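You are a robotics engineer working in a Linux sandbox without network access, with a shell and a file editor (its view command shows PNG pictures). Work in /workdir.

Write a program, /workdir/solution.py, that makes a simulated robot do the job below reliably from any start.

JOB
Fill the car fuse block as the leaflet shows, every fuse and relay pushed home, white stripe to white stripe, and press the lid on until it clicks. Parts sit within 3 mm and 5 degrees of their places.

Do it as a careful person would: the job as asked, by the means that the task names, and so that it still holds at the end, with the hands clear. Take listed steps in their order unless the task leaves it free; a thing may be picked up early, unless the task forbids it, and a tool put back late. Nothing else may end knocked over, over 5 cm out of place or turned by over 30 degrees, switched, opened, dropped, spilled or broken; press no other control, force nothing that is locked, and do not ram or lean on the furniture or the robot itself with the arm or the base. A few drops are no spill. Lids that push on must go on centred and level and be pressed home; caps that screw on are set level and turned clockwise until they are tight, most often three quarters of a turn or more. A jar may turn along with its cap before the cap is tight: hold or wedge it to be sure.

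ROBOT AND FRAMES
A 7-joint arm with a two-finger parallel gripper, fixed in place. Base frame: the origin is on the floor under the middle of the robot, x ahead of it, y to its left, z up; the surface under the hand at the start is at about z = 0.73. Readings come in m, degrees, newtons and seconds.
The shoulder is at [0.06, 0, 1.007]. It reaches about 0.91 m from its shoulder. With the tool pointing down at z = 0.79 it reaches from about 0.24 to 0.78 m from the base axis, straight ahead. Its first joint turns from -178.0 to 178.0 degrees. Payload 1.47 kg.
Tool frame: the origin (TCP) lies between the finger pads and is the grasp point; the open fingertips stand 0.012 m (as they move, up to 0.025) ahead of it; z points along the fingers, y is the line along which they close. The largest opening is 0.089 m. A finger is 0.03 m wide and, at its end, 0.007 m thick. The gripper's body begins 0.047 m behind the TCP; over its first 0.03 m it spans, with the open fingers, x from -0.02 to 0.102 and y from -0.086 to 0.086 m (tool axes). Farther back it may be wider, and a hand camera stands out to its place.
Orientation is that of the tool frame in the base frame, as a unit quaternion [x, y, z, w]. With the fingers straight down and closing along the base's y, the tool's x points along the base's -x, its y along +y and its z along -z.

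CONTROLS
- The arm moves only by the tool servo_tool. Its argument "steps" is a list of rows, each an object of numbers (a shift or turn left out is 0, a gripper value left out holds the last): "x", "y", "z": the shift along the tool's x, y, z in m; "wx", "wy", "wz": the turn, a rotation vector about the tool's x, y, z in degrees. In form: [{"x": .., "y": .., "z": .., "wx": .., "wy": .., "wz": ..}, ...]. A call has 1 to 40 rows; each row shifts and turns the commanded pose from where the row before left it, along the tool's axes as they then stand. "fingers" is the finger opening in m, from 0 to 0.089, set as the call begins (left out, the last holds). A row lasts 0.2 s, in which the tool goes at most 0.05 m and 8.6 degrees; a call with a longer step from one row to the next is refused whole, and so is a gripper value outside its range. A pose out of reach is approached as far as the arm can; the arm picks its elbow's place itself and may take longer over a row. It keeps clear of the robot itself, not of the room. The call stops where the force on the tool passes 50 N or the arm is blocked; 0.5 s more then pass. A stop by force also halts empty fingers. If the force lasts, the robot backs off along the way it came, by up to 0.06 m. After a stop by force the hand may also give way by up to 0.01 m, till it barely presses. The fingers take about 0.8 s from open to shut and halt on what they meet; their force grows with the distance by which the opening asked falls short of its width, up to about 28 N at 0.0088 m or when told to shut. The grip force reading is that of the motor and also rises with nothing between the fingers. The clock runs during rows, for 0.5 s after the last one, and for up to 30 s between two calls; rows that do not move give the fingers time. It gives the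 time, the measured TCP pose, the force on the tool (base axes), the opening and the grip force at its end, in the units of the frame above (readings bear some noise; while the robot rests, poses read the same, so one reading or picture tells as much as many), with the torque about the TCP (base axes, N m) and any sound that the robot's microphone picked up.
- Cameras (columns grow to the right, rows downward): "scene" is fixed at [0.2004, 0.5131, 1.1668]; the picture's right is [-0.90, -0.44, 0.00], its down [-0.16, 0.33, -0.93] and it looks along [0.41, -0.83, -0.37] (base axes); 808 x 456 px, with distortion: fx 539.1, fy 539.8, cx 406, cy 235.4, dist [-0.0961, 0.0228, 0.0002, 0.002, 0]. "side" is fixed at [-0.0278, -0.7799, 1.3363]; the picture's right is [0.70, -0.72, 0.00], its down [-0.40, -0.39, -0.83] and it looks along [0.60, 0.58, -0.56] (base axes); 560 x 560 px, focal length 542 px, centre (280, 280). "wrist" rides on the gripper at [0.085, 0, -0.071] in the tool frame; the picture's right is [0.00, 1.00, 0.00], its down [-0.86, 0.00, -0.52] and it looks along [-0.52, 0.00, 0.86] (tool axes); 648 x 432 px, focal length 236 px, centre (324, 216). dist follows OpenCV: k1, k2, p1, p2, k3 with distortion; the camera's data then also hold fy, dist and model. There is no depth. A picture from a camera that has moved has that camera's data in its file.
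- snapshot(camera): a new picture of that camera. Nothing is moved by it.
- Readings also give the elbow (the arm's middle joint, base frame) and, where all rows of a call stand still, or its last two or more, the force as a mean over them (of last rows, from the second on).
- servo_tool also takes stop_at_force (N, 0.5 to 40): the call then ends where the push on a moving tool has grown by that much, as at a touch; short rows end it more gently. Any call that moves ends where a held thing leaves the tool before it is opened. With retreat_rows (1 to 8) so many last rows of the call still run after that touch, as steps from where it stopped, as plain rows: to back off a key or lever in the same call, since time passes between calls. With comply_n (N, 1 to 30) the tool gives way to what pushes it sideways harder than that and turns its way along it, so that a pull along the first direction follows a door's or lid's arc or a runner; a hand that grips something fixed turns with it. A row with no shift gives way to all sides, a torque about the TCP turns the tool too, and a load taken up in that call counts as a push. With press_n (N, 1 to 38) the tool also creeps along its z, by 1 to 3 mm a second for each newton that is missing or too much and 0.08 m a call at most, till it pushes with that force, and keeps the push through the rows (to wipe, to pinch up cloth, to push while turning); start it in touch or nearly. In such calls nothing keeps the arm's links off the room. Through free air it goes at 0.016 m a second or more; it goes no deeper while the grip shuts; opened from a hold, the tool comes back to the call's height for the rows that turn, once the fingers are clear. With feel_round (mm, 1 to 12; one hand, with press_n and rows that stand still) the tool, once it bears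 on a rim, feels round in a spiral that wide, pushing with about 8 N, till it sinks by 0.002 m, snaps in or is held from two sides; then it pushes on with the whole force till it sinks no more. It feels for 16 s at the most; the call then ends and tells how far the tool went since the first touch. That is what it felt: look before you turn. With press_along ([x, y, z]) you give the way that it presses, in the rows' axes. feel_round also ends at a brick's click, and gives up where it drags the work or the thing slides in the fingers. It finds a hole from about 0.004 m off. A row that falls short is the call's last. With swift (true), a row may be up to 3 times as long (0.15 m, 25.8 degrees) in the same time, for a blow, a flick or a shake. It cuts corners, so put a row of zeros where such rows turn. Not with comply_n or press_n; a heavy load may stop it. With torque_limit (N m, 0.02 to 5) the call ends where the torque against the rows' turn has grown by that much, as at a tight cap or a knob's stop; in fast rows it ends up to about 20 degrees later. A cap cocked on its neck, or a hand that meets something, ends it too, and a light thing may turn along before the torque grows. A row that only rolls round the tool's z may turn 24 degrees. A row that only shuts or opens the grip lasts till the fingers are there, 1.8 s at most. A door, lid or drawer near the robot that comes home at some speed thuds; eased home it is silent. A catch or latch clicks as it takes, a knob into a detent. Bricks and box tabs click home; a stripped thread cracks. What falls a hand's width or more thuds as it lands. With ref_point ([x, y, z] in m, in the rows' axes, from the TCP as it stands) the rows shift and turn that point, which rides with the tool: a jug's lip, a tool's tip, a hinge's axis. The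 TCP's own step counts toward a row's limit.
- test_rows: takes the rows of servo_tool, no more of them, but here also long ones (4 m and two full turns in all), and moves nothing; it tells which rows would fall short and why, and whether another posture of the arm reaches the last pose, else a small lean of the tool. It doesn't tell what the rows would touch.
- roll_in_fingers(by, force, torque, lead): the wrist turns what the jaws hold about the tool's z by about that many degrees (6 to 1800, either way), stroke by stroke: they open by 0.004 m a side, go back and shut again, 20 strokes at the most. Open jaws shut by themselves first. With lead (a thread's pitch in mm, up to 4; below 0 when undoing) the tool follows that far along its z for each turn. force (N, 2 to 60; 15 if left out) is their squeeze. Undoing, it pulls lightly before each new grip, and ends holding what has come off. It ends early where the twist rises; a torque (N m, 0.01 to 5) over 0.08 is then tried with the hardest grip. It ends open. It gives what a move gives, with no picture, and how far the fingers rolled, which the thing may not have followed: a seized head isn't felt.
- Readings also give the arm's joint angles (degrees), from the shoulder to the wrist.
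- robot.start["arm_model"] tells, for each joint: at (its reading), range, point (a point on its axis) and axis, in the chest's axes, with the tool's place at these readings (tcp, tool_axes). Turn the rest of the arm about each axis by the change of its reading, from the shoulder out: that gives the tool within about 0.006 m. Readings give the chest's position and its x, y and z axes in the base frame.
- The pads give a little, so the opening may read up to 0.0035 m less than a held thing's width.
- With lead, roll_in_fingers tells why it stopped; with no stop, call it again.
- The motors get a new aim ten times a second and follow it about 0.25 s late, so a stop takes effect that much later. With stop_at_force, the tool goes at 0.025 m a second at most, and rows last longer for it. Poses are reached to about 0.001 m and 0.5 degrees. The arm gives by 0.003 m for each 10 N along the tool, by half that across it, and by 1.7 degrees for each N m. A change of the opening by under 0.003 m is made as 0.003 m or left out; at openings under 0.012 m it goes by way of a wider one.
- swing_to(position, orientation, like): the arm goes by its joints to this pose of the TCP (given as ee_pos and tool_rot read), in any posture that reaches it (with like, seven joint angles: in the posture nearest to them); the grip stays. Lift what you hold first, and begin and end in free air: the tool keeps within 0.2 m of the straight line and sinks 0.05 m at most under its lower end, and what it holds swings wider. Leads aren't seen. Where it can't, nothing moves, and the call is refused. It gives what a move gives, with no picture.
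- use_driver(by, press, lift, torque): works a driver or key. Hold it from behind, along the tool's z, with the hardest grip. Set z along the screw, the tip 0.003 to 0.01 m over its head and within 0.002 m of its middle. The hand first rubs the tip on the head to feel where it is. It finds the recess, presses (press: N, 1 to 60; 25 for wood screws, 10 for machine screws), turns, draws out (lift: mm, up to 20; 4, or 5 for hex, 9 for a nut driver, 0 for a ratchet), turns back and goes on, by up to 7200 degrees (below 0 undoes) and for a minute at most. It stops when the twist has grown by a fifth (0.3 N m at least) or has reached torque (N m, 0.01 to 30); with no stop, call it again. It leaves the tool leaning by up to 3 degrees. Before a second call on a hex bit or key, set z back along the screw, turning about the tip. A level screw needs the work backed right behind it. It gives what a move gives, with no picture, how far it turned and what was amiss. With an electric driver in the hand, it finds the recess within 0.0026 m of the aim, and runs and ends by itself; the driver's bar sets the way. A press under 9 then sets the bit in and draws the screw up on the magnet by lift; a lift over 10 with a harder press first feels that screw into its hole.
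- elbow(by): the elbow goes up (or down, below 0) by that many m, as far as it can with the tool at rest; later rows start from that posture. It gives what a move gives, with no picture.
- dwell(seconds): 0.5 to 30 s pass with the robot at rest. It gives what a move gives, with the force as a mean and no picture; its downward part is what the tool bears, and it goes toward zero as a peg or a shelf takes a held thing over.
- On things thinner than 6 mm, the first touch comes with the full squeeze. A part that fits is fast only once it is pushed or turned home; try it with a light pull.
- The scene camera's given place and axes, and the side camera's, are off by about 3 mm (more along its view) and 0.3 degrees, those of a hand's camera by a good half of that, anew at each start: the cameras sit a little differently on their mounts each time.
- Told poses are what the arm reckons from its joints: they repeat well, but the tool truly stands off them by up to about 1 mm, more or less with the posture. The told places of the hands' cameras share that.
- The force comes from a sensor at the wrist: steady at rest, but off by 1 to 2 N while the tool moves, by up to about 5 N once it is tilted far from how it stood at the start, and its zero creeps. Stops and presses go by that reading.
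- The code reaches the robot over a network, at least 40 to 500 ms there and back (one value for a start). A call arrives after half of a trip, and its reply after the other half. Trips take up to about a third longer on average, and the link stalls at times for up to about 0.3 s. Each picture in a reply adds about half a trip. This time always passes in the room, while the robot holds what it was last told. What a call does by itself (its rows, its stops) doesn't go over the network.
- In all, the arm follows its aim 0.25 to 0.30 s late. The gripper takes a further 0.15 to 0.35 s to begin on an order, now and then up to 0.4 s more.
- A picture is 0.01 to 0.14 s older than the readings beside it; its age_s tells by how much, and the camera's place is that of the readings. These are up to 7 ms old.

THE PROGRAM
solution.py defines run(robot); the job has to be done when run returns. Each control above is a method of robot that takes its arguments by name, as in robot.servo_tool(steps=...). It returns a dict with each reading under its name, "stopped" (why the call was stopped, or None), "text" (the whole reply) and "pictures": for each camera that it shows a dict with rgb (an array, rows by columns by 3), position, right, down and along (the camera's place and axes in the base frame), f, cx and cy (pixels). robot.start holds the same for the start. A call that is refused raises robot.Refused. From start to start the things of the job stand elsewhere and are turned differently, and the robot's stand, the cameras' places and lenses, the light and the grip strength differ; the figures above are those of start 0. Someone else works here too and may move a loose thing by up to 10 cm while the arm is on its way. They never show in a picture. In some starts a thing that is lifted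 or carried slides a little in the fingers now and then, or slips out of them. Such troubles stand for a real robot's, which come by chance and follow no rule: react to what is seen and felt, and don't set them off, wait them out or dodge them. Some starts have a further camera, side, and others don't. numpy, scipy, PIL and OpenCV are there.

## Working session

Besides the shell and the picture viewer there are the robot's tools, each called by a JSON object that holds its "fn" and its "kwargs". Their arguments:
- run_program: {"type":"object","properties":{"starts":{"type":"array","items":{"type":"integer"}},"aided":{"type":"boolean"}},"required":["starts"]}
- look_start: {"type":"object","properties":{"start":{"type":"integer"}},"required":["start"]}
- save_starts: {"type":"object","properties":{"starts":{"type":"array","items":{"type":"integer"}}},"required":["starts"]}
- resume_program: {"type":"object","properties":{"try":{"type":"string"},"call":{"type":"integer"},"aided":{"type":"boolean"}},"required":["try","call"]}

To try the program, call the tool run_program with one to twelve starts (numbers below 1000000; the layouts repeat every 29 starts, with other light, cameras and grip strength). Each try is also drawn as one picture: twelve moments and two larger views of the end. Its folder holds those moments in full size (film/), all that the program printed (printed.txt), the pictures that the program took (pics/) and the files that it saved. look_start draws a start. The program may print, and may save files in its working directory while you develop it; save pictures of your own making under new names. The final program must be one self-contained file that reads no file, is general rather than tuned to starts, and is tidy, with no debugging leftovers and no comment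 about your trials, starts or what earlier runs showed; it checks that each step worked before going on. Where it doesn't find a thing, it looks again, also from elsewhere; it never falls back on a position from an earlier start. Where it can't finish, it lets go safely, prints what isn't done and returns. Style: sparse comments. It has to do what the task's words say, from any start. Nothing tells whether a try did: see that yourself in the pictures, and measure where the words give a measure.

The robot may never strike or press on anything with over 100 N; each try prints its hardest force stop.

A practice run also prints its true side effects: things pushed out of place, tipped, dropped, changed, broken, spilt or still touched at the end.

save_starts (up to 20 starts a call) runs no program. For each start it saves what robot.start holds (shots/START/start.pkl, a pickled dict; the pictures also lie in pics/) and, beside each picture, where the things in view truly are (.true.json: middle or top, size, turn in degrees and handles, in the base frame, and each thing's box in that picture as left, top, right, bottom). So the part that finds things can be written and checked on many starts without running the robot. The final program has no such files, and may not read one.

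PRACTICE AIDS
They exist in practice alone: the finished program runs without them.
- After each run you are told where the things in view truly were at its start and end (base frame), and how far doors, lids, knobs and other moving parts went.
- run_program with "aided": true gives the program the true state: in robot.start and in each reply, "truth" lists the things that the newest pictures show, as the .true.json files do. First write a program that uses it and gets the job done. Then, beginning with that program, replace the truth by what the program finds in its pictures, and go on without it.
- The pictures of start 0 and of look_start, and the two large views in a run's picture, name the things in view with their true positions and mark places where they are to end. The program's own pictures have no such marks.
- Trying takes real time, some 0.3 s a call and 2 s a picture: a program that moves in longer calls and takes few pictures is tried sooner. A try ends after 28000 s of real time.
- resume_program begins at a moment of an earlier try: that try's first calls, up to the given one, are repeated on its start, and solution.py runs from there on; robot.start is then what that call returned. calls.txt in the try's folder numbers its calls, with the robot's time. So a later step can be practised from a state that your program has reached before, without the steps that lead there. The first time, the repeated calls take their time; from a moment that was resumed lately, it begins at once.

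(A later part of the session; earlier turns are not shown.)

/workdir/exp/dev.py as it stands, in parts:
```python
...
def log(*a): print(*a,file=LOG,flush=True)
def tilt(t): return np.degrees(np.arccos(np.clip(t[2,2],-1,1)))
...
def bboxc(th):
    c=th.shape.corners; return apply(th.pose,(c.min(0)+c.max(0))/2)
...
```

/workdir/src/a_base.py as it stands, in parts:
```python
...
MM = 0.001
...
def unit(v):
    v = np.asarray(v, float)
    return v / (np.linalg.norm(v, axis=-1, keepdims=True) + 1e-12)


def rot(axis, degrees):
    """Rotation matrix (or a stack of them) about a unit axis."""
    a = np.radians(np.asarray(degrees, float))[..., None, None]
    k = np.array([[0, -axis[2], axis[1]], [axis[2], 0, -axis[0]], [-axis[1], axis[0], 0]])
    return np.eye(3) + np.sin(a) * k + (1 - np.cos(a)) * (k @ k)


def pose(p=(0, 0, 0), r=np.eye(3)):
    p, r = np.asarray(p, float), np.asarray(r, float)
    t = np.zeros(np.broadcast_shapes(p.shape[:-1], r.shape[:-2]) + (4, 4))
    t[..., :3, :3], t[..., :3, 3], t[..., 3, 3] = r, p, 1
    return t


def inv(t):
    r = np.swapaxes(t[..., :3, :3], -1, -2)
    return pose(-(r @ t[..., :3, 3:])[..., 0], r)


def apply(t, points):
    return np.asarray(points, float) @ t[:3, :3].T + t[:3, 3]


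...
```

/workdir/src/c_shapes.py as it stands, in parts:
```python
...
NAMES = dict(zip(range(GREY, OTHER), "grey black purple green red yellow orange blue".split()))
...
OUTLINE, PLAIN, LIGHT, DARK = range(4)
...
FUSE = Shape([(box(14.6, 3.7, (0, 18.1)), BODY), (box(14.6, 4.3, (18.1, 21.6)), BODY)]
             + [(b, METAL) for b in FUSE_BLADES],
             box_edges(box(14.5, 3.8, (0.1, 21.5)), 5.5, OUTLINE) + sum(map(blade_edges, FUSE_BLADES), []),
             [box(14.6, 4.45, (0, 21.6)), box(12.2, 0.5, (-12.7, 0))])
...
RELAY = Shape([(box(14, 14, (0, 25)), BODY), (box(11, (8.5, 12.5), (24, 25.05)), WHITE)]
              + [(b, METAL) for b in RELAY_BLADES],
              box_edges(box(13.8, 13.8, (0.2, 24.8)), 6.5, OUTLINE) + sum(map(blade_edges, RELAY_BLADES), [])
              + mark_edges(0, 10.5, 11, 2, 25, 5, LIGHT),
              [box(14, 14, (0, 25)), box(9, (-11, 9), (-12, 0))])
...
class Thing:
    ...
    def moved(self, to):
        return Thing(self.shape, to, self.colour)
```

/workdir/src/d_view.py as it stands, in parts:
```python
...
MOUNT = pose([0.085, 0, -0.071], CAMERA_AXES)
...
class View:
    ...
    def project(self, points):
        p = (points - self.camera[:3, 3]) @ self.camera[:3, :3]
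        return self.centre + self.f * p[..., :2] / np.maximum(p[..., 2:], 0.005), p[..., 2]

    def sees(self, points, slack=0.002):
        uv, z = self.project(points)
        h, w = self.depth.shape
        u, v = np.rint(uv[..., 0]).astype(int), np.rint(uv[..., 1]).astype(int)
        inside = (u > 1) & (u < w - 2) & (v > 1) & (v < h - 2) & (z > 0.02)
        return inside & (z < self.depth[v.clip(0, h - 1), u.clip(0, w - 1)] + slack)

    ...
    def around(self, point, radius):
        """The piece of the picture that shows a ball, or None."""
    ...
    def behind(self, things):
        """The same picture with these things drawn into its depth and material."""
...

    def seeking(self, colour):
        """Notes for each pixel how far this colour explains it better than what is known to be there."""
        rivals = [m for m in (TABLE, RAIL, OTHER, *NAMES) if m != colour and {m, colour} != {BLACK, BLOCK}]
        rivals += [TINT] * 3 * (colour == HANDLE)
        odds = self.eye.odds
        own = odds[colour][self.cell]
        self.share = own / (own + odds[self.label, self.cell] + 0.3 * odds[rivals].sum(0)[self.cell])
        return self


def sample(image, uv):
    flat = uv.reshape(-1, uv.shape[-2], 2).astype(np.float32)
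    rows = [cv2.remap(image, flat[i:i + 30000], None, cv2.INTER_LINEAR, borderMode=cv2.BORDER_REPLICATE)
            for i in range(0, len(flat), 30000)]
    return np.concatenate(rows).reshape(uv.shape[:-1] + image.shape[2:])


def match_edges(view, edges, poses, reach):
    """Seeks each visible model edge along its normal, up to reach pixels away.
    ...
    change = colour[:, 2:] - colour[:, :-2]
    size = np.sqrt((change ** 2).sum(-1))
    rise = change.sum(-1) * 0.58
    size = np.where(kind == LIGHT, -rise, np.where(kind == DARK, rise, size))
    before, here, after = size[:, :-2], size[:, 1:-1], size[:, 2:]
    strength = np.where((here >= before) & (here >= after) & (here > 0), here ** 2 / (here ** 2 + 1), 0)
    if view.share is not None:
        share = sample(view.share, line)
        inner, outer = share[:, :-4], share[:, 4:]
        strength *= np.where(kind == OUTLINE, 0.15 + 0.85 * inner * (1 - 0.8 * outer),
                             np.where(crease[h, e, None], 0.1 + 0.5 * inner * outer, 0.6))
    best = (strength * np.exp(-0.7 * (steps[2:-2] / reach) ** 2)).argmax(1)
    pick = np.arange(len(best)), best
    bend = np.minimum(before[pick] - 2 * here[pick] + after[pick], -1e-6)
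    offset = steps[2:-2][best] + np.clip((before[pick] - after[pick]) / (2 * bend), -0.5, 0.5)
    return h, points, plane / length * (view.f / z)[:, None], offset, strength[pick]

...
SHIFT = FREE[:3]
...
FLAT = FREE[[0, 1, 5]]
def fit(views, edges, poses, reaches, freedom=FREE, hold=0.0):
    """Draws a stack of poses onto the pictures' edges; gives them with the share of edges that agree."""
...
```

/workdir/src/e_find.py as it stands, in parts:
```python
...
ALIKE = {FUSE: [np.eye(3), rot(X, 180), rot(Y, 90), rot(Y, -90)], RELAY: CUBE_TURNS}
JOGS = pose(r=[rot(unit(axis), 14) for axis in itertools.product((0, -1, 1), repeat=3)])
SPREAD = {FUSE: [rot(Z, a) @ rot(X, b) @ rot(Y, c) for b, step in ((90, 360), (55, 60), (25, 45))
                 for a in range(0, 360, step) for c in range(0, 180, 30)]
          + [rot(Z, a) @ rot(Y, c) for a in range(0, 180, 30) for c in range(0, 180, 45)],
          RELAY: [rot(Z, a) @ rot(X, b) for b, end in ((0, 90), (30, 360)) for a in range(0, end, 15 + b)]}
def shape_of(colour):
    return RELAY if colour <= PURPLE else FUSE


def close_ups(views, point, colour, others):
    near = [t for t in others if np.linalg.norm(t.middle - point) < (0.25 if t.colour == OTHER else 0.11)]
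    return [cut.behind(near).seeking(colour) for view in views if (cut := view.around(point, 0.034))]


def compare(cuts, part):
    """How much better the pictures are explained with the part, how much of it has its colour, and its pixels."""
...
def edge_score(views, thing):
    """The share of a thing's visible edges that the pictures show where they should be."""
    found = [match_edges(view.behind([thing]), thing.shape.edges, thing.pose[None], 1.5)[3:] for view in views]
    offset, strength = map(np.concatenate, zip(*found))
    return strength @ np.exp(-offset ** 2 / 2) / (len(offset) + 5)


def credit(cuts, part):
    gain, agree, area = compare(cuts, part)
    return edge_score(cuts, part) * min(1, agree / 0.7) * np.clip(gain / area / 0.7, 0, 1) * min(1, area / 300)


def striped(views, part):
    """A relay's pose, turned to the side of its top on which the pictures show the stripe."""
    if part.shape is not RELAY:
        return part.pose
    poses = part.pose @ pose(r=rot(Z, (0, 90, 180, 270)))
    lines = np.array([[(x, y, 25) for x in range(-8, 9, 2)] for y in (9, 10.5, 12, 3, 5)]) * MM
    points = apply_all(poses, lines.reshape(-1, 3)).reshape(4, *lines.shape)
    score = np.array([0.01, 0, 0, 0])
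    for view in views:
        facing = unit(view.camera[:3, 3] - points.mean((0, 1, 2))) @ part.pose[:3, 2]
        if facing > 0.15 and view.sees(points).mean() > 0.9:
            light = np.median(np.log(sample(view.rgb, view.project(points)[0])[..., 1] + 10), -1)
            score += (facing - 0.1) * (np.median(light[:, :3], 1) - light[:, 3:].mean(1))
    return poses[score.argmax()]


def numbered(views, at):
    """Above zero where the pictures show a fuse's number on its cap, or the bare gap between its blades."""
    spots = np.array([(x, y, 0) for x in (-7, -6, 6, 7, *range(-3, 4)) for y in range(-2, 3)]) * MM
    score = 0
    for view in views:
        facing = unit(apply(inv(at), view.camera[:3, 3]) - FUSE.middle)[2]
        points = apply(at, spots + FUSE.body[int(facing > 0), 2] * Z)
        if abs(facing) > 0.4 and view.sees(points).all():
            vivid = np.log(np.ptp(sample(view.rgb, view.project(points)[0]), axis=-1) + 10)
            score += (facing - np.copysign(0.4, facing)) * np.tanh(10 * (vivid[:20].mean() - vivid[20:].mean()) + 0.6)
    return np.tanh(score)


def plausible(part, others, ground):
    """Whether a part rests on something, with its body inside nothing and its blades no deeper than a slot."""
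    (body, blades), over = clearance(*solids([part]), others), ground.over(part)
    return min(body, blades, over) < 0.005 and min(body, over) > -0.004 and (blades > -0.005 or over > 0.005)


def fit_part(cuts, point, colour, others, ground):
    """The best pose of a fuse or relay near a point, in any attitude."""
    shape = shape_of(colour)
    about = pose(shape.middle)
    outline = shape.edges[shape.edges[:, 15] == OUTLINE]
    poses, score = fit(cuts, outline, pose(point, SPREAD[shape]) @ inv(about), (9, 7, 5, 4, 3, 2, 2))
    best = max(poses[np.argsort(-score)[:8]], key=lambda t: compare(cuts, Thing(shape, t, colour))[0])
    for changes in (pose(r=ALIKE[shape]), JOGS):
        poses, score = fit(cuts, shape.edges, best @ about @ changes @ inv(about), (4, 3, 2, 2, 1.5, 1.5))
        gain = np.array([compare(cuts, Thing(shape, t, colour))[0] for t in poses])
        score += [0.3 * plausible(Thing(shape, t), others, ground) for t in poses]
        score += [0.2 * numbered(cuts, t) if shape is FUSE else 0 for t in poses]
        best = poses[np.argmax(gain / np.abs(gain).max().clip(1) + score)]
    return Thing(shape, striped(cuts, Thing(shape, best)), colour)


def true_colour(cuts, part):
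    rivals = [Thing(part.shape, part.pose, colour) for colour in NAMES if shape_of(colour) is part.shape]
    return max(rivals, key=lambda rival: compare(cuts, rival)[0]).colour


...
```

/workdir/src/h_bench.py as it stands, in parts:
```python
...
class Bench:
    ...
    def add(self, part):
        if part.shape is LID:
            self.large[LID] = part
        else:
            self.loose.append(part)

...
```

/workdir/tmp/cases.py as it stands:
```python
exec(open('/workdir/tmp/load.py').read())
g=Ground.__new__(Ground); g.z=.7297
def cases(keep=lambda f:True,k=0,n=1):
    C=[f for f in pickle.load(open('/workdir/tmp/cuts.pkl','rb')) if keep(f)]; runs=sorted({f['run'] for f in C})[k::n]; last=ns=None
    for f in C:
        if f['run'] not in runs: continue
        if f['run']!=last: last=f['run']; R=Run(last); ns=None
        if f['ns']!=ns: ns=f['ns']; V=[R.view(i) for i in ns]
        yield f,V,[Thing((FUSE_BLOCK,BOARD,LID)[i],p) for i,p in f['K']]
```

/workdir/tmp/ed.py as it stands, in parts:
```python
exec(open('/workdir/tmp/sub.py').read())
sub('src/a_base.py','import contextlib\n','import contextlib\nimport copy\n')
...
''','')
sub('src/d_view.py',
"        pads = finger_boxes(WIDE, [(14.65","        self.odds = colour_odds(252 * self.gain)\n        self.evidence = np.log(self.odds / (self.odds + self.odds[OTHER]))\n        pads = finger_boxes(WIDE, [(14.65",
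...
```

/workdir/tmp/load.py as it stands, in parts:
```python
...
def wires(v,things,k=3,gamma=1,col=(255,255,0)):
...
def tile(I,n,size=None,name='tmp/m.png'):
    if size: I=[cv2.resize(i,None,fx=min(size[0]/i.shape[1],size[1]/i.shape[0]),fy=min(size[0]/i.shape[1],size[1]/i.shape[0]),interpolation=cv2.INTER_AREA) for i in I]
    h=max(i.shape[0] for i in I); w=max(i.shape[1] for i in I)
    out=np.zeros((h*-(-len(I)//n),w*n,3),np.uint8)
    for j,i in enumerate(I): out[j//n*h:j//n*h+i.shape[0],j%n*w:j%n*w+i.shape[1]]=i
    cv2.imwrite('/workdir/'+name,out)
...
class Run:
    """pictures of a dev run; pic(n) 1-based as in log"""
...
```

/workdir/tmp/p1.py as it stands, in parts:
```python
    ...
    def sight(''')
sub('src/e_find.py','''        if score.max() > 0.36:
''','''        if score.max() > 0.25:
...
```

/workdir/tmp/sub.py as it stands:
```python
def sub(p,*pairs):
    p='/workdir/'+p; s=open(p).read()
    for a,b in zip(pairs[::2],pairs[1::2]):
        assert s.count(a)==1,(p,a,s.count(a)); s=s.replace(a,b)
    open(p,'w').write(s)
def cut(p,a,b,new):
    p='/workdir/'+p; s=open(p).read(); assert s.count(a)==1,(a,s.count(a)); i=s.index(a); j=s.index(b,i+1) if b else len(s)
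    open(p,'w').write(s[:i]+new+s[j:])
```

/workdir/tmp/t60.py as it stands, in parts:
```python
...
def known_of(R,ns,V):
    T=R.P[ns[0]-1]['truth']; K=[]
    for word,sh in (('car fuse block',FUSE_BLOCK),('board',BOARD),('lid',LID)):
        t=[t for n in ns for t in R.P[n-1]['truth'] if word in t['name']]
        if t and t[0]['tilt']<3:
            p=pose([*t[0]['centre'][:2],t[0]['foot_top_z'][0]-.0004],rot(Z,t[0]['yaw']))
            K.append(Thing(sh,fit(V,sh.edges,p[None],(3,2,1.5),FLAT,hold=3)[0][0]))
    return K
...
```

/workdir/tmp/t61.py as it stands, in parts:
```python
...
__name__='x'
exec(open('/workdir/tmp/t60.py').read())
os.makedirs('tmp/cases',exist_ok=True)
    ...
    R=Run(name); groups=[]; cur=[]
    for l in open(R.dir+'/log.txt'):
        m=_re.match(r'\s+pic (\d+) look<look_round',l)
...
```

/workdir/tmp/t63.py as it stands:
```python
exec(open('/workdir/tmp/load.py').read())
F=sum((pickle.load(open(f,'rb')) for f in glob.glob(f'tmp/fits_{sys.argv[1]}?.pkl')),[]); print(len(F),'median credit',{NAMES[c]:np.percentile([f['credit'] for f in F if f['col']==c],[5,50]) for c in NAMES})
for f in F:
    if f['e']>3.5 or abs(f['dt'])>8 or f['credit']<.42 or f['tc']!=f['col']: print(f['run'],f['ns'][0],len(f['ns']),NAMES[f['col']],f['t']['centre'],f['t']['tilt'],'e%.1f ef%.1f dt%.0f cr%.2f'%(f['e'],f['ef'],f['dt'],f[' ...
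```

```bash
cd /workdir && cat > tmp/t71.py <<'E'
# t71.py tag k n filter : fit all cases from jittered seeds
exec(open('/workdir/tmp/cases.py').read())
tag,k,n=sys.argv[1],int(sys.argv[2]),int(sys.argv[3]); out=[]
if len(sys.argv)>5: exec(sys.argv[5])
for f,V,K in cases(eval('lambda f:'+sys.argv[4]),k,n):
  rng=np.random.default_rng(f['n'])
  for rep in range(2 if f['col']<=PURPLE else 1):
    pt=f['pt']+rng.normal(0,.0025,3); cuts=close_ups(V,pt,f['col'],K); p=fit_part(cuts,pt,f['col'],K,g); t=f['t']
    out.append(dict(f,e=np.linalg.norm(bboxc(p)-t['centre'])*1000,ef=0,dt=tilt(p.pose)-t['tilt'],credit=credit(cuts,p),tc=true_colour(cuts,p),pose=p.pose))
pickle.dump(out,open(f'tmp/fits_{tag}{k}.pkl','wb'))
E
cat > tmp/F <<'E'
#!/bin/bash
cd /workdir; export OMP_NUM_THREADS=1; python tmp/t71.py $1 0 2 "$2" "${3:-pass}" & python tmp/t71.py $1 1 2 "$2" "${3:-pass}"; wait; python tmp/t63.py $1
E
chmod +x tmp/F; sed -i 's/for c in NAMES})/for c in NAMES if any(f["col"]==c for f in F)},"err",np.percentile([f["e"] for f in F],[50,90]),np.percentile([abs(f["dt"]) for f in F],[50,90]))/' tmp/t63.py
time tmp/F a "f['col']<=PURPLE"
python - <<'E'
exec(open('/workdir/tmp/sub.py').read())
sub('src/d_view.py','inner, outer = share[:, :-4], share[:, 4:]','inner, outer = ndimage.maximum_filter1d(share, 2)[:, :-4], share[:, 4:]')
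E
tmp/F b "f['col']<=PURPLE"
```

```text
336 median credit {'grey': array([0.53, 0.65]), 'black': array([0.52, 0.66]), 'purple': array([0.57, 0.68])} err [0.86 1.44] [0.59 1.51]
052_start6006 8 6 black [0.482, 0.566, 0.761] 0 e5.8 ef0.0 dt89 cr0.42 
052_start6006 8 6 black [0.482, 0.566, 0.761] 0 e5.9 ef0.0 dt89 cr0.42 
052_start6006 32 3 black [0.225, 0.532, 0.748] 0 e5.3 ef0.0 dt104 cr0.32 
052_start6006 32 3 black [0.225, 0.532, 0.748] 0 e4.9 ef0.0 dt102 cr0.32 
049_start12 8 6 black [0.664, -0.056, 0.753] 90 e8.5 ef0.0 dt47 cr0.19 
052_start35 8 6 grey [0.442, 0.527, 0.761] 0 e11.2 ef0.0 dt179 cr0.49 
052_start35 8 6 grey [0.442, 0.527, 0.761] 0 e11.2 ef0.0 dt179 cr0.48 
336 median credit {'grey': array([0.53, 0.65]), 'black': array([0.52, 0.67]), 'purple': array([0.57, 0.68])} err [0.87 1.43] [0.53 1.51]
052_start6006 8 6 black [0.482, 0.566, 0.761] 0 e5.0 ef0.0 dt91 cr0.44 
052_start6006 8 6 black [0.482, 0.566, 0.761] 0 e5.0 ef0.0 dt91 cr0.45 
052_start6006 32 3 black [0.225, 0.532, 0.748] 0 e4.1 ef0.0 dt99 cr0.33 
049_start12 8 6 black [0.664, -0.056, 0.753] 90 e7.7 ef0.0 dt53 cr0.21 
052_start35 8 6 grey [0.442, 0.527, 0.761] 0 e11.2 ef0.0 dt179 cr0.48 
052_start35 8 6 grey [0.442, 0.527, 0.761] 0 e11.2 ef0.0 dt179 cr0.48 
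real	2m29.840s
user	4m51.499s
sys	0m0.843s
```

```bash
cd /workdir && cat > tmp/t70.py <<'E'
exec(open('/workdir/tmp/cases.py').read())
I=[]
for f,V,K in cases(lambda f:(f['run'],f['n'],f['t']['centre']) in (('052_start6006',8,[0.482, 0.566, 0.761]),('052_start6006',32,[0.225, 0.532, 0.748]))):
    t=f['t']; p=Thing(RELAY,pose(np.array(t['centre'])-.0065*Z,rot(Z,t['yaw']+180)),BLACK)
    cuts=close_ups(V,f['pt'],f['col'],K); ol=RELAY.edges[RELAY.edges[:,15]==OUTLINE]
    q,s=fit(cuts,RELAY.edges,p.pose[None],(3,2,2,2),SHIFT); print((q[0]-p.pose)[:3,3]*1000,s); p.pose=q[0]
    for c in cuts:
        h,pts,sl,off,st=match_edges(c,ol,p.pose[None],2)
        if len(off): print(len(off),'off',np.percentile(off,[10,50,90]),'str',np.percentile(st,[10,50,90]))
    I+=[wires(c.around(p.middle,.018),[p],8) for c in cuts[-3:]]; print(inv(MOUNT)@V[0].eye.mount*1000)
tile(I,3,(400,380))
E
python tmp/t70.py
```

```text
[-0.9   0.04 -1.23] [0.24]
12 off [-0.72 -0.58 -0.3 ] str [0.2  0.48 0.91]
36 off [-2.   -1.26  0.84] str [0.09 0.18 0.43]
28 off [-1.69 -0.85  0.02] str [0.1  0.78 0.92]
32 off [-1.38 -0.71  0.21] str [0.09 0.5  0.87]
23 off [-0.79 -0.19  0.25] str [0.09 0.15 0.69]
28 off [-1.17 -0.92  0.22] str [0.07 0.44 0.72]
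[[1000.     -0.     -0.     -1.64]
 [  -0.   1000.      0.     -0.57]
 [  -0.      0.   1000.      3.28]
 [   0.      0.      0.   1000.  ]]
[ 1.    0.22 -1.27] [0.25]
28 off [-1.85 -0.49 -0.14] str [0.14 0.68 0.93]
36 off [-1.38 -0.68  0.34] str [0.06 0.19 0.8 ]
36 off [-1.8  -0.63  0.35] str [0.05 0.16 0.72]
[[1000.     -0.     -0.     -1.64]
 [  -0.   1000.      0.     -0.57]
 [  -0.      0.   1000.      3.28]
 [   0.      0.      0.   1000.  ]]
```

View /workdir/tmp/m.png

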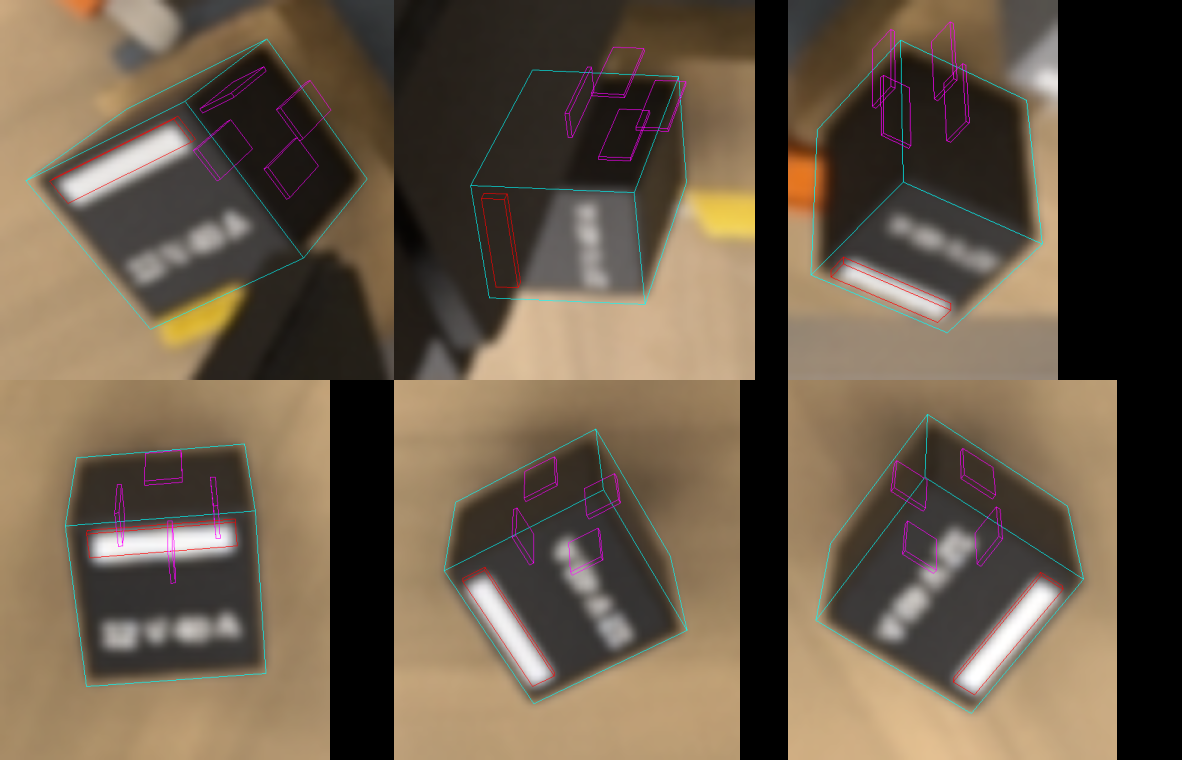

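```bash
cd /workdir && cat > tmp/ed.py <<'E'
exec(open('/workdir/tmp/sub.py').read())
cut('src/d_view.py','    def seeking(self','\n\ndef sample','''    def seeking(self, colour, *marks):
        """Notes for each pixel how far a colour, or marks on it, explain it better than what is known to be there."""
        rivals = [m for m in (TABLE, RAIL, OTHER, *NAMES) if m not in (colour, *marks) and {m, colour} != {BLACK, BLOCK}]
        rivals += [TINT] * 3 * (colour == HANDLE)
        odds = self.eye.odds
        own = odds[[colour, *marks]].sum(0)[self.cell]
        self.share = own / (own + odds[self.label, self.cell] + 0.3 * odds[rivals].sum(0)[self.cell])
        return self
''')
sub('src/e_find.py','    return [cut.behind(near).seeking(colour) for','    marks = {BLACK: (WHITE, GREY), GREY: (WHITE,), PURPLE: (WHITE,)}.get(colour, ())\n    return [cut.behind(near).seeking(colour, *marks) for',
'0.2 * numbered(cuts, t) if shape is FUSE else 0 for t','0.2 * np.tanh(marking(cuts, t)) for t',
'    return np.tanh(score)\n','    return score\n',
'    about = pose(shape.middle)\n','    about, marking = pose(shape.middle), number_score if shape is FUSE else stripe_score\n',
'def numbered(','def number_score(')
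cut('src/e_find.py','def striped(','def number_score','''def stripe_score(views, at):
    """How much lighter than its surroundings the pictures show the place of a relay's stripe."""
    points = apply(at, np.array([[(x, y, 25) for x in range(-8, 9, 2)] for y in (9, 10.5, 12, 3, 5)]) * MM)
    score = 0
    for view in views:
        facing = unit(view.camera[:3, 3] - points[3, 4]) @ at[:3, 2]
        if facing > 0.15 and view.sees(points).mean() > 0.9:
            light = np.median(np.log(sample(view.rgb, view.project(points)[0])[..., 2] + 10), -1)
            score += (facing - 0.1) * np.tanh(3 * (np.median(light[:3]) - light[3:].mean()))
    return score


def striped(views, part):
    """A relay's pose, turned to the side of its top on which the pictures show the stripe."""
    if part.shape is not RELAY:
        return part.pose
    poses = part.pose @ pose(r=rot(Z, (0, 90, 180, 270)))
    return poses[np.argmax(np.add([stripe_score(views, t) for t in poses], (0.03, 0, 0, 0)))]


''')
E
python tmp/ed.py; grep -n "def apply" -A3 src/a_base.py; tmp/F c "f['col']<=PURPLE"
```

```text
43:def apply(t, points):
44-    return np.asarray(points, float) @ t[:3, :3].T + t[:3, 3]
45-
46-
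47:def apply_all(ts, points):
48-    return points @ np.swapaxes(ts[..., :3, :3], -1, -2) + ts[..., None, :3, 3]
49-
50-
336 median credit {'grey': array([0.55, 0.65]), 'black': array([0.52, 0.67]), 'purple': array([0.56, 0.68])} err [0.86 1.42] [0.49 1.59]
047_start25 8 6 purple [0.649, -0.064, 0.748] 180 e9.0 ef0.0 dt-94 cr0.37 
047_start25 8 6 purple [0.649, -0.064, 0.748] 180 e8.9 ef0.0 dt-95 cr0.36 
051_start300012 8 6 black [0.368, 0.44, 0.744] 90 e10.6 ef0.0 dt28 cr0.29 
051_start49 8 6 black [0.691, 0.06, 0.761] 0 e9.1 ef0.0 dt86 cr0.28 
047_start24 8 6 black [0.482, 0.566, 0.761] 0 e7.0 ef0.0 dt71 cr0.36 
049_start20 8 6 black [0.691, 0.06, 0.761] 0 e6.1 ef0.0 dt63 cr0.35 
052_start500014 8 6 purple [0.649, -0.064, 0.748] 180 e8.6 ef0.0 dt-96 cr0.36 
052_start6006 26 3 black [0.415, 0.426, 0.754] 93 e6.6 ef0.0 dt-40 cr0.16 
```

```bash
cd /workdir && sed -i 's/marks = {BLACK: (WHITE, GREY), GREY: (WHITE,), PURPLE: (WHITE,)}.get(colour, ())/marks = MARKS.get(colour, ())/' src/e_find.py && tmp/F d "f['col']<=PURPLE" "MARKS={}"; tmp/F e "f['col']==BLACK" "MARKS={BLACK:(WHITE,)}"
```

```text
336 median credit {'grey': array([0.55, 0.65]), 'black': array([0.54, 0.66]), 'purple': array([0.56, 0.68])} err [0.87 1.38] [0.51 1.44]
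047_start25 8 6 purple [0.649, -0.064, 0.748] 180 e9.3 ef0.0 dt-96 cr0.37 
049_start12 8 6 black [0.664, -0.056, 0.753] 90 e7.7 ef0.0 dt53 cr0.21 
052_start500014 8 6 purple [0.649, -0.064, 0.748] 180 e8.5 ef0.0 dt-96 cr0.37 
052_start6006 32 3 black [0.225, 0.532, 0.748] 0 e7.6 ef0.0 dt78 cr0.36 
178 median credit {'black': array([0.52, 0.67])} err [0.85 1.4 ] [0.57 1.76]
047_start25 8 6 black [0.693, 0.12, 0.761] 0 e2.6 ef0.0 dt20 cr0.46 
049_start12 8 6 black [0.664, -0.056, 0.753] 90 e1.2 ef0.0 dt-7 cr0.29 
049_start12 8 6 black [0.664, -0.056, 0.753] 90 e2.3 ef0.0 dt-1 cr0.27 
049_start25 8 6 black [0.693, 0.12, 0.761] 0 e11.6 ef0.0 dt178 cr0.44 
049_start25 8 6 black [0.693, 0.12, 0.761] 0 e1.4 ef0.0 dt14 cr0.45 
052_start6006 26 3 black [0.415, 0.426, 0.754] 93 e6.6 ef0.0 dt-38 cr0.16 
```

```bash
cd /workdir && python - <<'E'
exec(open('/workdir/tmp/sub.py').read())
cut('src/d_view.py','    def seeking(self','\n\ndef sample','''    def seeking(self, colour):
        """Notes for each pixel how far this colour explains it better than what is known to be there."""
        rivals = [m for m in (TABLE, RAIL, OTHER, *NAMES) if m != colour and {m, colour} != {BLACK, BLOCK}]
        rivals += [TINT] * 3 * (colour == HANDLE)
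        odds = self.eye.odds
        own = odds[colour][self.cell]
        self.share = own / (own + odds[self.label, self.cell] + 0.3 * odds[rivals].sum(0)[self.cell])
        return self
''')
sub('src/e_find.py','    marks = MARKS.get(colour, ())\n','','seeking(colour, *marks)','seeking(colour)')
E
cat > tmp/t70.py <<'E'
exec(open('/workdir/tmp/cases.py').read())
I=[]
for f,V,K in cases(lambda f:(f['run'],f['n'],f['t']['centre']) in eval(sys.argv[1])):
  rng=np.random.default_rng(f['n']); t=f['t']
  for rep in (0,1):
    point=f['pt']+rng.normal(0,.0025,3); cuts=close_ups(V,point,f['col'],K); p=fit_part(cuts,point,f['col'],K,g)
    if np.linalg.norm(bboxc(p)-t['centre'])<.0035 and abs(tilt(p.pose)-t['tilt'])<8 and credit(cuts,p)>.42: continue
    I+=[wires(c,[p],4,.8) for c in cuts]
    shape=p.shape; colour=f['col']; about=pose(shape.middle); outline = shape.edges[shape.edges[:, 15] == OUTLINE]
    poses, score = fit(cuts, outline, pose(point, SPREAD[shape]) @ inv(about), (9, 7, 5, 4, 3, 2, 2))
    print(f['run'],t['centre'],t['tilt'],f['pt']*1000)
    for i in np.argsort(-score)[:8]: print('  first',apply(poses[i],shape.middle)*1000,poses[i][2,:3],'%.2f'%score[i],compare(cuts, Thing(shape, poses[i], colour))[0])
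    best = max(poses[np.argsort(-score)[:8]], key=lambda t: compare(cuts, Thing(shape, t, colour))[0])
    poses, score = fit(cuts, shape.edges, best @ about @ pose(r=ALIKE[shape]) @ inv(about), (4, 3, 2, 2, 1.5, 1.5))
    gain = np.array([compare(cuts, Thing(shape, t, colour))[0] for t in poses]); pl=np.array([plausible(Thing(shape, t), K, g) for t in poses]); st=np.tanh([(stripe_score if shape is RELAY else number_score)(cuts,t) for t in poses])
    tot=gain/np.abs(gain).max()+score+.3*pl+.2*st; err=np.array([np.linalg.norm(bboxc(Thing(shape,p))-t['centre'])*1000 for p in poses])
    for i in list(np.argsort(-tot)[:3])+list(np.argsort(err)[:4]): print('   e%.1f t%.0f edge %.2f gain %.0f pl %d st %.2f tot %.2f'%(err[i],tilt(poses[i]),score[i],gain[i],pl[i],st[i],tot[i]))
    break
tile(I,6,(210,190))
E
python tmp/t70.py "(('047_start25',8,[0.649, -0.064, 0.748]),('049_start12',8,[0.664, -0.056, 0.753]),('052_start6006',32,[0.225, 0.532, 0.748]))"
```

```text
047_start25 [0.649, -0.064, 0.748] 180 [648.97 -63.28 742.08]
  first [648.96 -63.21 742.24] [0. 0. 1.] 0.48 27721.893
  first [648.97 -63.23 742.27] [-0.01  0.    1.  ] 0.47 27729.672
  first [648.97 -63.23 742.26] [0.   0.01 1.  ] 0.47 27683.703
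  first [648.97 -63.23 742.27] [-0.   -0.01  1.  ] 0.47 27786.463
  first [648.96 -63.22 742.25] [-0.01  0.    1.  ] 0.47 27723.928
  first [648.97 -63.23 742.27] [-0.01  0.    1.  ] 0.47 27729.535
  first [648.97 -63.22 742.26] [-0.01  0.    1.  ] 0.47 27722.193
  first [648.96 -63.23 742.24] [-0.01  0.    1.  ] 0.47 27719.346
   e8.2 t90 edge 0.25 gain 28043 pl 1 st 0.63 tot 1.67
   e0.8 t179 edge 0.41 gain 27152 pl 1 st 0.00 tot 1.67
   e0.9 t179 edge 0.39 gain 26709 pl 1 st 0.00 tot 1.63
   e0.8 t179 edge 0.41 gain 27152 pl 1 st 0.00 tot 1.67
   e0.8 t179 edge 0.39 gain 26682 pl 1 st 0.00 tot 1.63
   e0.8 t179 edge 0.38 gain 26927 pl 1 st 0.00 tot 1.63
   e0.9 t179 edge 0.39 gain 26709 pl 1 st 0.00 tot 1.63
049_start12 [0.664, -0.056, 0.753] 90 [664. -56. 753.]
  first [662.56 -61.8  752.85] [0.02 0.09 1.  ] 0.22 4066.736
  first [662.56 -61.63 752.94] [0.02 0.1  1.  ] 0.22 4069.7349
  first [662.59 -62.28 752.66] [ 0.07 -0.02  1.  ] 0.21 4102.001
  first [662.6  -62.11 752.69] [ 0.08 -0.02  1.  ] 0.21 4147.313
  first [663.02 -61.92 752.56] [0.   0.03 1.  ] 0.19 3974.0435
  first [664.4  -62.26 749.09] [-0.16  0.31  0.94] 0.16 3165.206
  first [663.45 -64.88 751.85] [-0.08 -0.03  1.  ] 0.16 2983.932
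  first [663.08 -61.04 753.29] [0.12 0.55 0.82] 0.16 4337.691
   e7.6 t130 edge 0.18 gain 3948 pl 1 st 0.00 tot 1.28
   e1.9 t80 edge 0.17 gain 4897 pl 0 st 0.28 tot 1.23
   e1.3 t79 edge 0.17 gain 4876 pl 0 st 0.28 tot 1.22
   e1.3 t79 edge 0.17 gain 4876 pl 0 st 0.28 tot 1.22
   e1.5 t78 edge 0.17 gain 4626 pl 0 st 0.33 tot 1.18
   e1.8 t82 edge 0.19 gain 4497 pl 0 st 0.13 tot 1.13
   e1.9 t80 edge 0.17 gain 4897 pl 0 st 0.28 tot 1.23
052_start6006 [0.225, 0.532, 0.748] 0 [225. 532. 754.]
  first [227.38 531.76 750.11] [-0.    0.3   0.95] 0.30 5513.46
  first [227.39 531.87 750.13] [-0.3   0.01  0.95] 0.30 5951.6973
  first [227.37 531.76 750.11] [-0.    0.3   0.95] 0.30 5534.3755
  first [227.39 531.87 750.13] [0.01 0.3  0.95] 0.30 5534.7314
  first [227.39 531.8  750.12] [-0.3   0.    0.95] 0.30 5952.6787
  first [227.39 531.8  750.13] [-0.    0.3   0.95] 0.30 5514.872
  first [227.39 531.86 750.13] [-0.3   0.01  0.95] 0.30 5955.838
  first [227.37 531.68 750.11] [-0.01  0.3   0.95] 0.30 5505.783
   e7.5 t77 edge 0.23 gain 8033 pl 1 st 0.49 tot 1.53
   e4.9 t102 edge 0.22 gain 8924 pl 1 st 0.00 tot 1.52
   e5.3 t104 edge 0.21 gain 8911 pl 1 st 0.00 tot 1.51
   e3.2 t19 edge 0.19 gain 5951 pl 0 st -0.24 tot 0.80
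   e3.4 t18 edge 0.18 gain 5537 pl 0 st -0.89 tot 0.62
   e3.4 t18 edge 0.19 gain 7066 pl 0 st -0.74 tot 0.83
   e3.9 t16 edge 0.19 gain 5921 pl 0 st -0.05 tot 0.85
```

View /workdir/tmp/m.png

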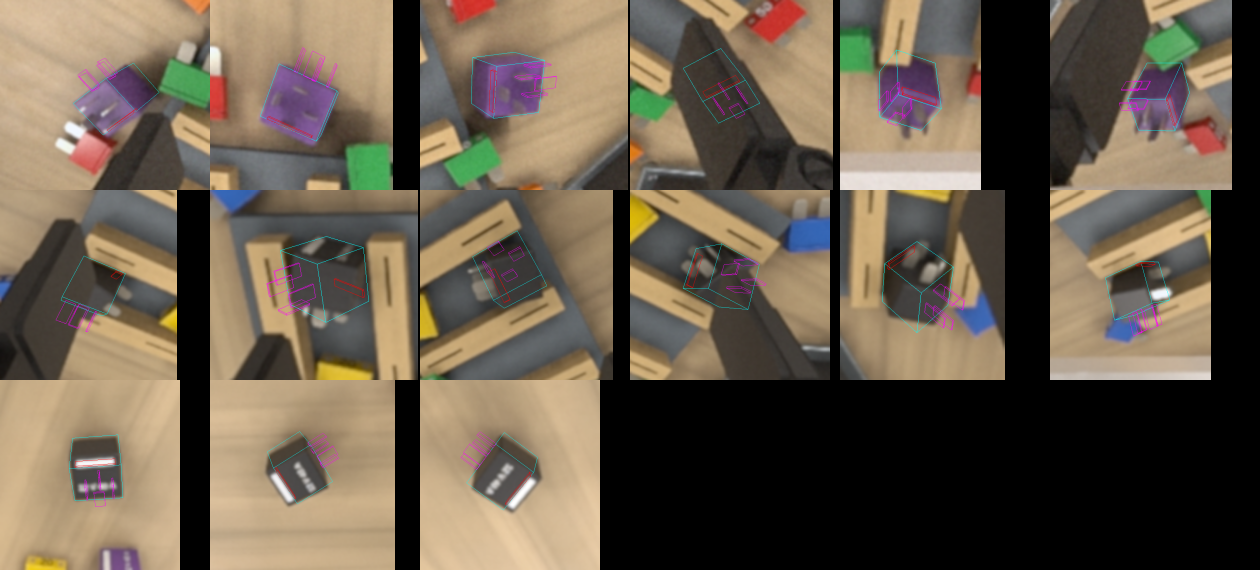

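```bash
cd /workdir && python - <<'E'
exec(open('/workdir/tmp/sub.py').read())
sub('src/d_view.py','''        inner, outer = ndimage.maximum_filter1d(share, 2)[:, :-4], share[:, 4:]''',
'''        pale = colour[..., 2] > np.maximum(0.92 * colour[..., 0], 10.5)
        inner, outer = ndimage.maximum_filter1d(share, 2)[:, :-4], np.maximum(share, pale)[:, 4:]''')
sub('src/e_find.py','for y in (9, 10.5, 12, 3, 5)]','for y in (9.5, 11.5, 3, 5)]','points[3, 4]','points[2, 4]','(np.median(light[:3]) - light[3:].mean())','(light[:2].min() - light[2:].mean())')
E
tmp/F f "f['col']<=PURPLE"
```

```text
336 median credit {'grey': array([0.55, 0.64]), 'black': array([0.53, 0.67]), 'purple': array([0.56, 0.68])} err [0.87 1.38] [0.51 1.47]
049_start12 8 6 black [0.664, -0.056, 0.753] 90 e1.3 ef0.0 dt-3 cr0.30 
051_start300012 8 6 black [0.368, 0.44, 0.744] 90 e5.9 ef0.0 dt5 cr0.24 
052_start500014 8 6 purple [0.649, -0.064, 0.748] 180 e8.6 ef0.0 dt-96 cr0.37 
052_start500014 8 6 purple [0.649, -0.064, 0.748] 180 e8.5 ef0.0 dt-96 cr0.37 
```

```bash
cd /workdir && python tmp/t70.py "(('052_start500014',8,[0.649, -0.064, 0.748]),('049_start12',8,[0.664, -0.056, 0.753]),('051_start300012',8,[0.368, 0.44, 0.744]))" | grep -v "^  first.*0.[0-9][0-9] 277"
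```

```text
049_start12 [0.664, -0.056, 0.753] 90 [664. -56. 753.]
  first [662.6  -62.06 752.66] [ 0.08 -0.02  1.  ] 0.21 4170.078
  first [662.57 -61.83 752.75] [0.02 0.09 1.  ] 0.21 4119.667
  first [662.6  -62.18 752.64] [ 0.07 -0.02  1.  ] 0.21 4143.13
  first [662.57 -61.81 752.78] [0.02 0.08 1.  ] 0.21 4086.002
  first [662.8  -61.73 752.74] [0.04 0.02 1.  ] 0.19 4092.9302
  first [663.22 -62.42 751.97] [-0.11  0.03  0.99] 0.19 3978.9277
  first [664.54 -60.47 754.21] [0.21 0.07 0.98] 0.19 3626.296
  first [663.53 -60.1  754.3 ] [0.   0.64 0.77] 0.17 4409.8037
   e2.8 t91 edge 0.20 gain 5004 pl 1 st 0.03 tot 1.50
   e2.1 t87 edge 0.18 gain 4877 pl 1 st 0.23 tot 1.50
   e2.6 t90 edge 0.20 gain 4682 pl 1 st 0.08 tot 1.45
   e1.7 t82 edge 0.19 gain 4571 pl 0 st 0.14 tot 1.13
   e2.1 t87 edge 0.18 gain 4877 pl 1 st 0.23 tot 1.50
   e2.6 t90 edge 0.20 gain 4682 pl 1 st 0.08 tot 1.45
   e2.8 t91 edge 0.20 gain 5004 pl 1 st 0.03 tot 1.50
051_start300012 [0.368, 0.44, 0.744] 90 [362.28 442.23 743.29]
  first [363.95 442.15 744.3 ] [ 0.   -0.01  1.  ] 0.21 10365.879
  first [364.3  441.96 744.58] [ 0.05 -0.02  1.  ] 0.21 10464.831
  first [364.32 441.96 744.62] [0.01 0.06 1.  ] 0.21 10743.208
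  first [364.49 442.45 744.91] [ 0.1  -0.06  0.99] 0.19 10535.034
  first [365.51 437.81 745.99] [0.16 0.91 0.39] 0.16 11015.829
  first [363.13 438.83 749.2 ] [-0.43  0.32  0.84] 0.16 9171.355
  first [364.52 442.43 745.3 ] [ 0.12 -0.11  0.99] 0.15 10791.988
  first [364.5  437.1  746.71] [ 0.13 -0.26  0.95] 0.15 8081.5664
   e8.3 t109 edge 0.13 gain 13121 pl 1 st 0.00 tot 1.43
   e5.0 t95 edge 0.18 gain 12230 pl 1 st 0.00 tot 1.41
   e5.5 t96 edge 0.19 gain 11912 pl 1 st 0.00 tot 1.39
   e3.0 t63 edge 0.14 gain 10508 pl 0 st -0.51 tot 0.83
   e3.0 t63 edge 0.15 gain 11068 pl 0 st 0.03 tot 0.99
   e3.2 t64 edge 0.14 gain 11056 pl 0 st 0.29 tot 1.04
   e3.2 t17 edge 0.13 gain 9470 pl 0 st 0.01 tot 0.85
052_start500014 [0.649, -0.064, 0.748] 180 [649.48 -63.1  742.83]
  first [649.42 -63.12 742.94] [-0.    0.03  1.  ] 0.51 27261.355
  first [649.52 -63.09 742.88] [0.01 0.   1.  ] 0.50 27415.441
  first [649.52 -63.07 742.83] [-0.02 -0.    1.  ] 0.50 27359.957
  first [649.54 -63.06 742.88] [-0.02 -0.    1.  ] 0.50 27364.012
  first [649.51 -63.08 742.82] [-0.   -0.01  1.  ] 0.50 27405.893
  first [649.53 -63.07 742.89] [-0.01 -0.    1.  ] 0.50 27365.355
  first [649.53 -63.06 742.89] [-0.01 -0.    1.  ] 0.50 27361.574
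  first [649.53 -63.07 742.89] [-0.    0.01  1.  ] 0.50 27264.346
   e8.8 t84 edge 0.26 gain 27251 pl 1 st 0.85 tot 1.71
   e1.2 t179 edge 0.43 gain 26764 pl 1 st 0.00 tot 1.69
   e1.2 t179 edge 0.41 gain 26471 pl 1 st 0.00 tot 1.65
   e1.2 t179 edge 0.43 gain 26764 pl 1 st 0.00 tot 1.69
   e1.2 t179 edge 0.41 gain 26471 pl 1 st 0.00 tot 1.65
   e1.3 t179 edge 0.41 gain 26265 pl 1 st 0.00 tot 1.64
   e1.3 t179 edge 0.40 gain 26286 pl 1 st 0.00 tot 1.64
```

View /workdir/tmp/m.png

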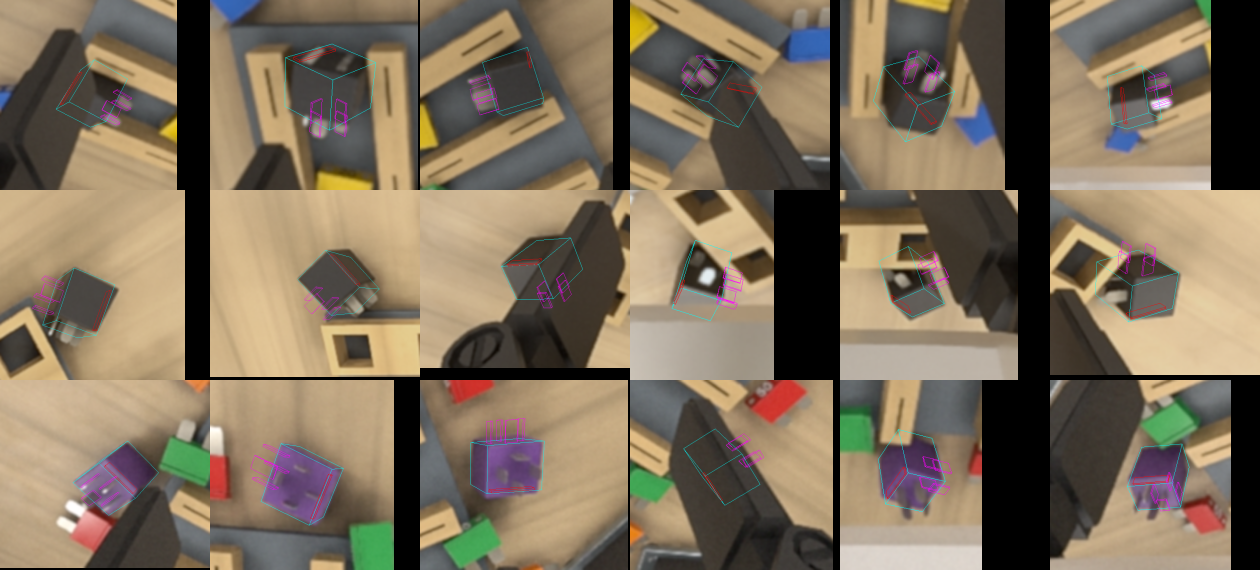

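```bash
cd /workdir && python - <<'E'
exec(open('/workdir/tmp/sub.py').read())
sub('src/e_find.py','np.log(sample(view.rgb, view.project(points)[0])[..., 2] + 10), -1)','np.log(np.hypot(sample(view.rgb, view.project(points)[0]).min(-1), 80)), -1)',
'score += (facing - 0.1) * np.tanh(3 *','score += facing ** 2 * np.tanh(4 *')
cut('src/e_find.py','    best = max(poses[np.argsort','    return Thing(shape, striped','''    keep = np.argsort(-score)[:8]
    best = likeliest(poses[keep], score[keep])
    for changes in (pose(r=ALIKE[shape]), JOGS):
        poses, score = fit(cuts, shape.edges, best @ about @ changes @ inv(about), (4, 3, 2, 2, 1.5, 1.5))
        best = likeliest(poses, score, [0.3 * plausible(Thing(shape, t), others, ground)
                                        + 0.2 * np.tanh(marking(cuts, t)) for t in poses])
''')
sub('src/e_find.py','''in any attitude."""
''','''in any attitude."""
    def likeliest(guesses, edges, bonus=0):
        gain = np.array([compare(cuts, Thing(shape, t, colour))[0] for t in guesses])
        return guesses[np.argmax(gain / np.abs(gain).max().clip(1) + 0.6 * edges / (edges.max() + 0.01) + bonus)]

''')
E
time tmp/F g "True"
```

```text
831 median credit {'grey': array([0.55, 0.64]), 'black': array([0.54, 0.67]), 'purple': array([0.57, 0.68]), 'green': array([0.59, 0.67]), 'red': array([0.59, 0.68]), 'yellow': array([0.59, 0.68]), 'orange': array([0.54, 0.69]), 'blue': array([0.6, 0.7])} err [0.92 1.48] [0.59 1.6 ]
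real	5m49.199s
user	10m41.151s
sys	0m1.152s
```

```bash
cd /workdir && cat > tmp/t72.py <<'E'
import re as _re
__name__='x'
exec(open('/workdir/tmp/t60.py').read())
COL={v:k for k,v in NAMES.items()}; M={c:[] for c in (GREY,BLACK,PURPLE)}; S={c:[] for c in NAMES}
for f in sorted(glob.glob('tmp/cases/*.pkl')):
    name=f.split('/')[-1][:-4]; R=Run(name); cur=None
    for l in open(R.dir+'/log.txt'):
        if m:=_re.match(r'MOVE seat \S+ <(\w+) \[(.*?)\] t[01] ',l): cur=m if m[1]!='lid' else None
        elif (m:=_re.match(r'\s+pic (\d+) look<approach',l)) and cur:
            n=int(m[1]); at=np.array(cur[2].split(),float)*MM; col=COL[cur[1]]; cur=None
            t=[t for t in R.P[n-1]['truth'] if t['name'].startswith(NAMES[col]) and np.linalg.norm(t['centre']-at)<.003 and t['tilt']<4 and t['centre'][2]<.77]
            if not t: continue
            t=t[0]; V=[R.view(n)]; K=known_of(R,[n],V); sh=shape_of(col)
            p=Thing(sh,pose(at-(.00675 if sh is RELAY else .0046)*Z,rot(Z,t['yaw']+180)),col); cuts=close_ups(V,p.middle,col,K)
            p=p.moved(fit(cuts,sh.edges,p.pose[None],(3,2,1.5,1.5),FLAT,hold=1)[0][0]); s=edge_score(cuts,p)+.3*compare(cuts,p)[1]; S[col].append(s)
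            if s<.62: print(name,n,NAMES[col],'%.2f'%s)
            if sh is RELAY:
                sc=[stripe_score(V,q) for q in p.pose@pose(r=rot(Z,(0,90,180,270)))]; M[col].append(sc[0]-max(sc[1:]))
                if M[col][-1]<.15: print(name,n,NAMES[col],np.array(sc))
for c in M: print(NAMES[c],len(M[c]),np.percentile(M[c],[0,5,50]))
for c in S: print(NAMES[c],len(S[c]),np.percentile(S[c],[0,5,50]))
E
export OMP_NUM_THREADS=1; python tmp/t72.py > tmp/a.txt 2>&1 & python tmp/t10.py; wait; cat tmp/a.txt
```

```text
0 12 10.9s [0.72 0.34] hor -0.20 3042 
1 12 11.0s [1.36 0.32] hor -0.12 3203 
   purple cube relay [0.662, 0.003, 0.753] tilt 90 err 1.8 dtilt 0 dyaw 101
2 12 10.7s [0.69 0.5 ] hor -0.16 2876 
3 12 11.8s [0.97 0.27] hor -0.16 3432 
4 12 10.8s [0.87 0.38] hor -0.21 2892 
5 12 10.1s [0.5 0.5] hor -0.16 2819 
8 12 11.2s [1.01 0.17] hor -0.12 3031 
9 12 10.3s [0.64 0.5 ] hor 0.02 3268 
10 12 11.1s [0.73 0.42] hor -0.15 3070 
11 12 11.1s [0.66 0.49] hor -0.14 3175 
12 12 10.5s [0.75 0.5 ] hor -0.13 2992 
13 12 10.1s [0.73 0.5 ] hor -0.18 3084 
16 12 10.2s [1.2 0.5] hor -0.16 2825 
18 12 10.5s [0.87 0.5 ] hor -0.16 2721 
20 12 11.5s [0.63 0.5 ] hor -0.16 2997 
21 12 10.8s [0.9  0.41] hor -0.23 2992 
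22 12 10.3s [0.68 0.5 ] hor -0.15 2984 
23 12 10.3s [0.83 0.5 ] hor -0.20 2971 
047_start6 20 grey [ 0.32  0.01  0.28 -0.02]
049_start8 21 grey [ 0.25 -0.01  0.24 -0.  ]
051_start100010 22 grey [ 0.41 -0.01  0.27  0.  ]
051_start49 94 orange 0.61
051_start5005 21 grey [ 0.3  -0.01  0.18 -0.01]
051_start8008 54 yellow 0.59
052_start35 14 grey [ 0.3   0.    0.22 -0.01]
grey 37 [0.01 0.07 0.25]
black 75 [0.7  0.72 0.78]
purple 35 [0.67 0.69 0.75]
grey 37 [0.75 0.75 0.83]
black 75 [0.73 0.74 0.88]
purple 35 [0.86 0.86 0.94]
green 60 [0.67 0.72 0.8 ]
red 30 [0.64 0.68 0.77]
yellow 59 [0.59 0.68 0.78]
orange 60 [0.61 0.64 0.74]
blue 36 [0.62 0.75 0.81]
```

```bash
cd /workdir && python - <<'E'
exec(open('/workdir/tmp/sub.py').read())
sub('src/e_find.py','for y in (9.5, 11.5, 3, 5)]','for y in (9.7, 11.3, 4, -10.5)]','light[2:].mean())','light[2:].max())')
E
export OMP_NUM_THREADS=1; python tmp/t72.py 2>&1 | head -12; sed -i "s/default_rng(f\['n'\])/default_rng(f['n']+1000)/" tmp/t71.py tmp/t70.py;  tmp/F h "True"
```

```text
051_start49 94 orange 0.61
051_start8008 54 yellow 0.59
grey 37 [0.35 0.39 0.56]
black 75 [0.68 0.72 0.79]
purple 35 [0.67 0.7  0.76]
grey 37 [0.75 0.75 0.83]
black 75 [0.73 0.74 0.88]
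purple 35 [0.86 0.86 0.94]
green 60 [0.67 0.72 0.8 ]
red 30 [0.64 0.68 0.77]
yellow 59 [0.59 0.68 0.78]
orange 60 [0.61 0.64 0.74]
831 median credit {'grey': array([0.55, 0.65]), 'black': array([0.55, 0.67]), 'purple': array([0.57, 0.68]), 'green': array([0.59, 0.67]), 'red': array([0.59, 0.68]), 'yellow': array([0.59, 0.68]), 'orange': array([0.55, 0.69]), 'blue': array([0.6, 0.7])} err [0.92 1.49] [0.6  1.61]
```

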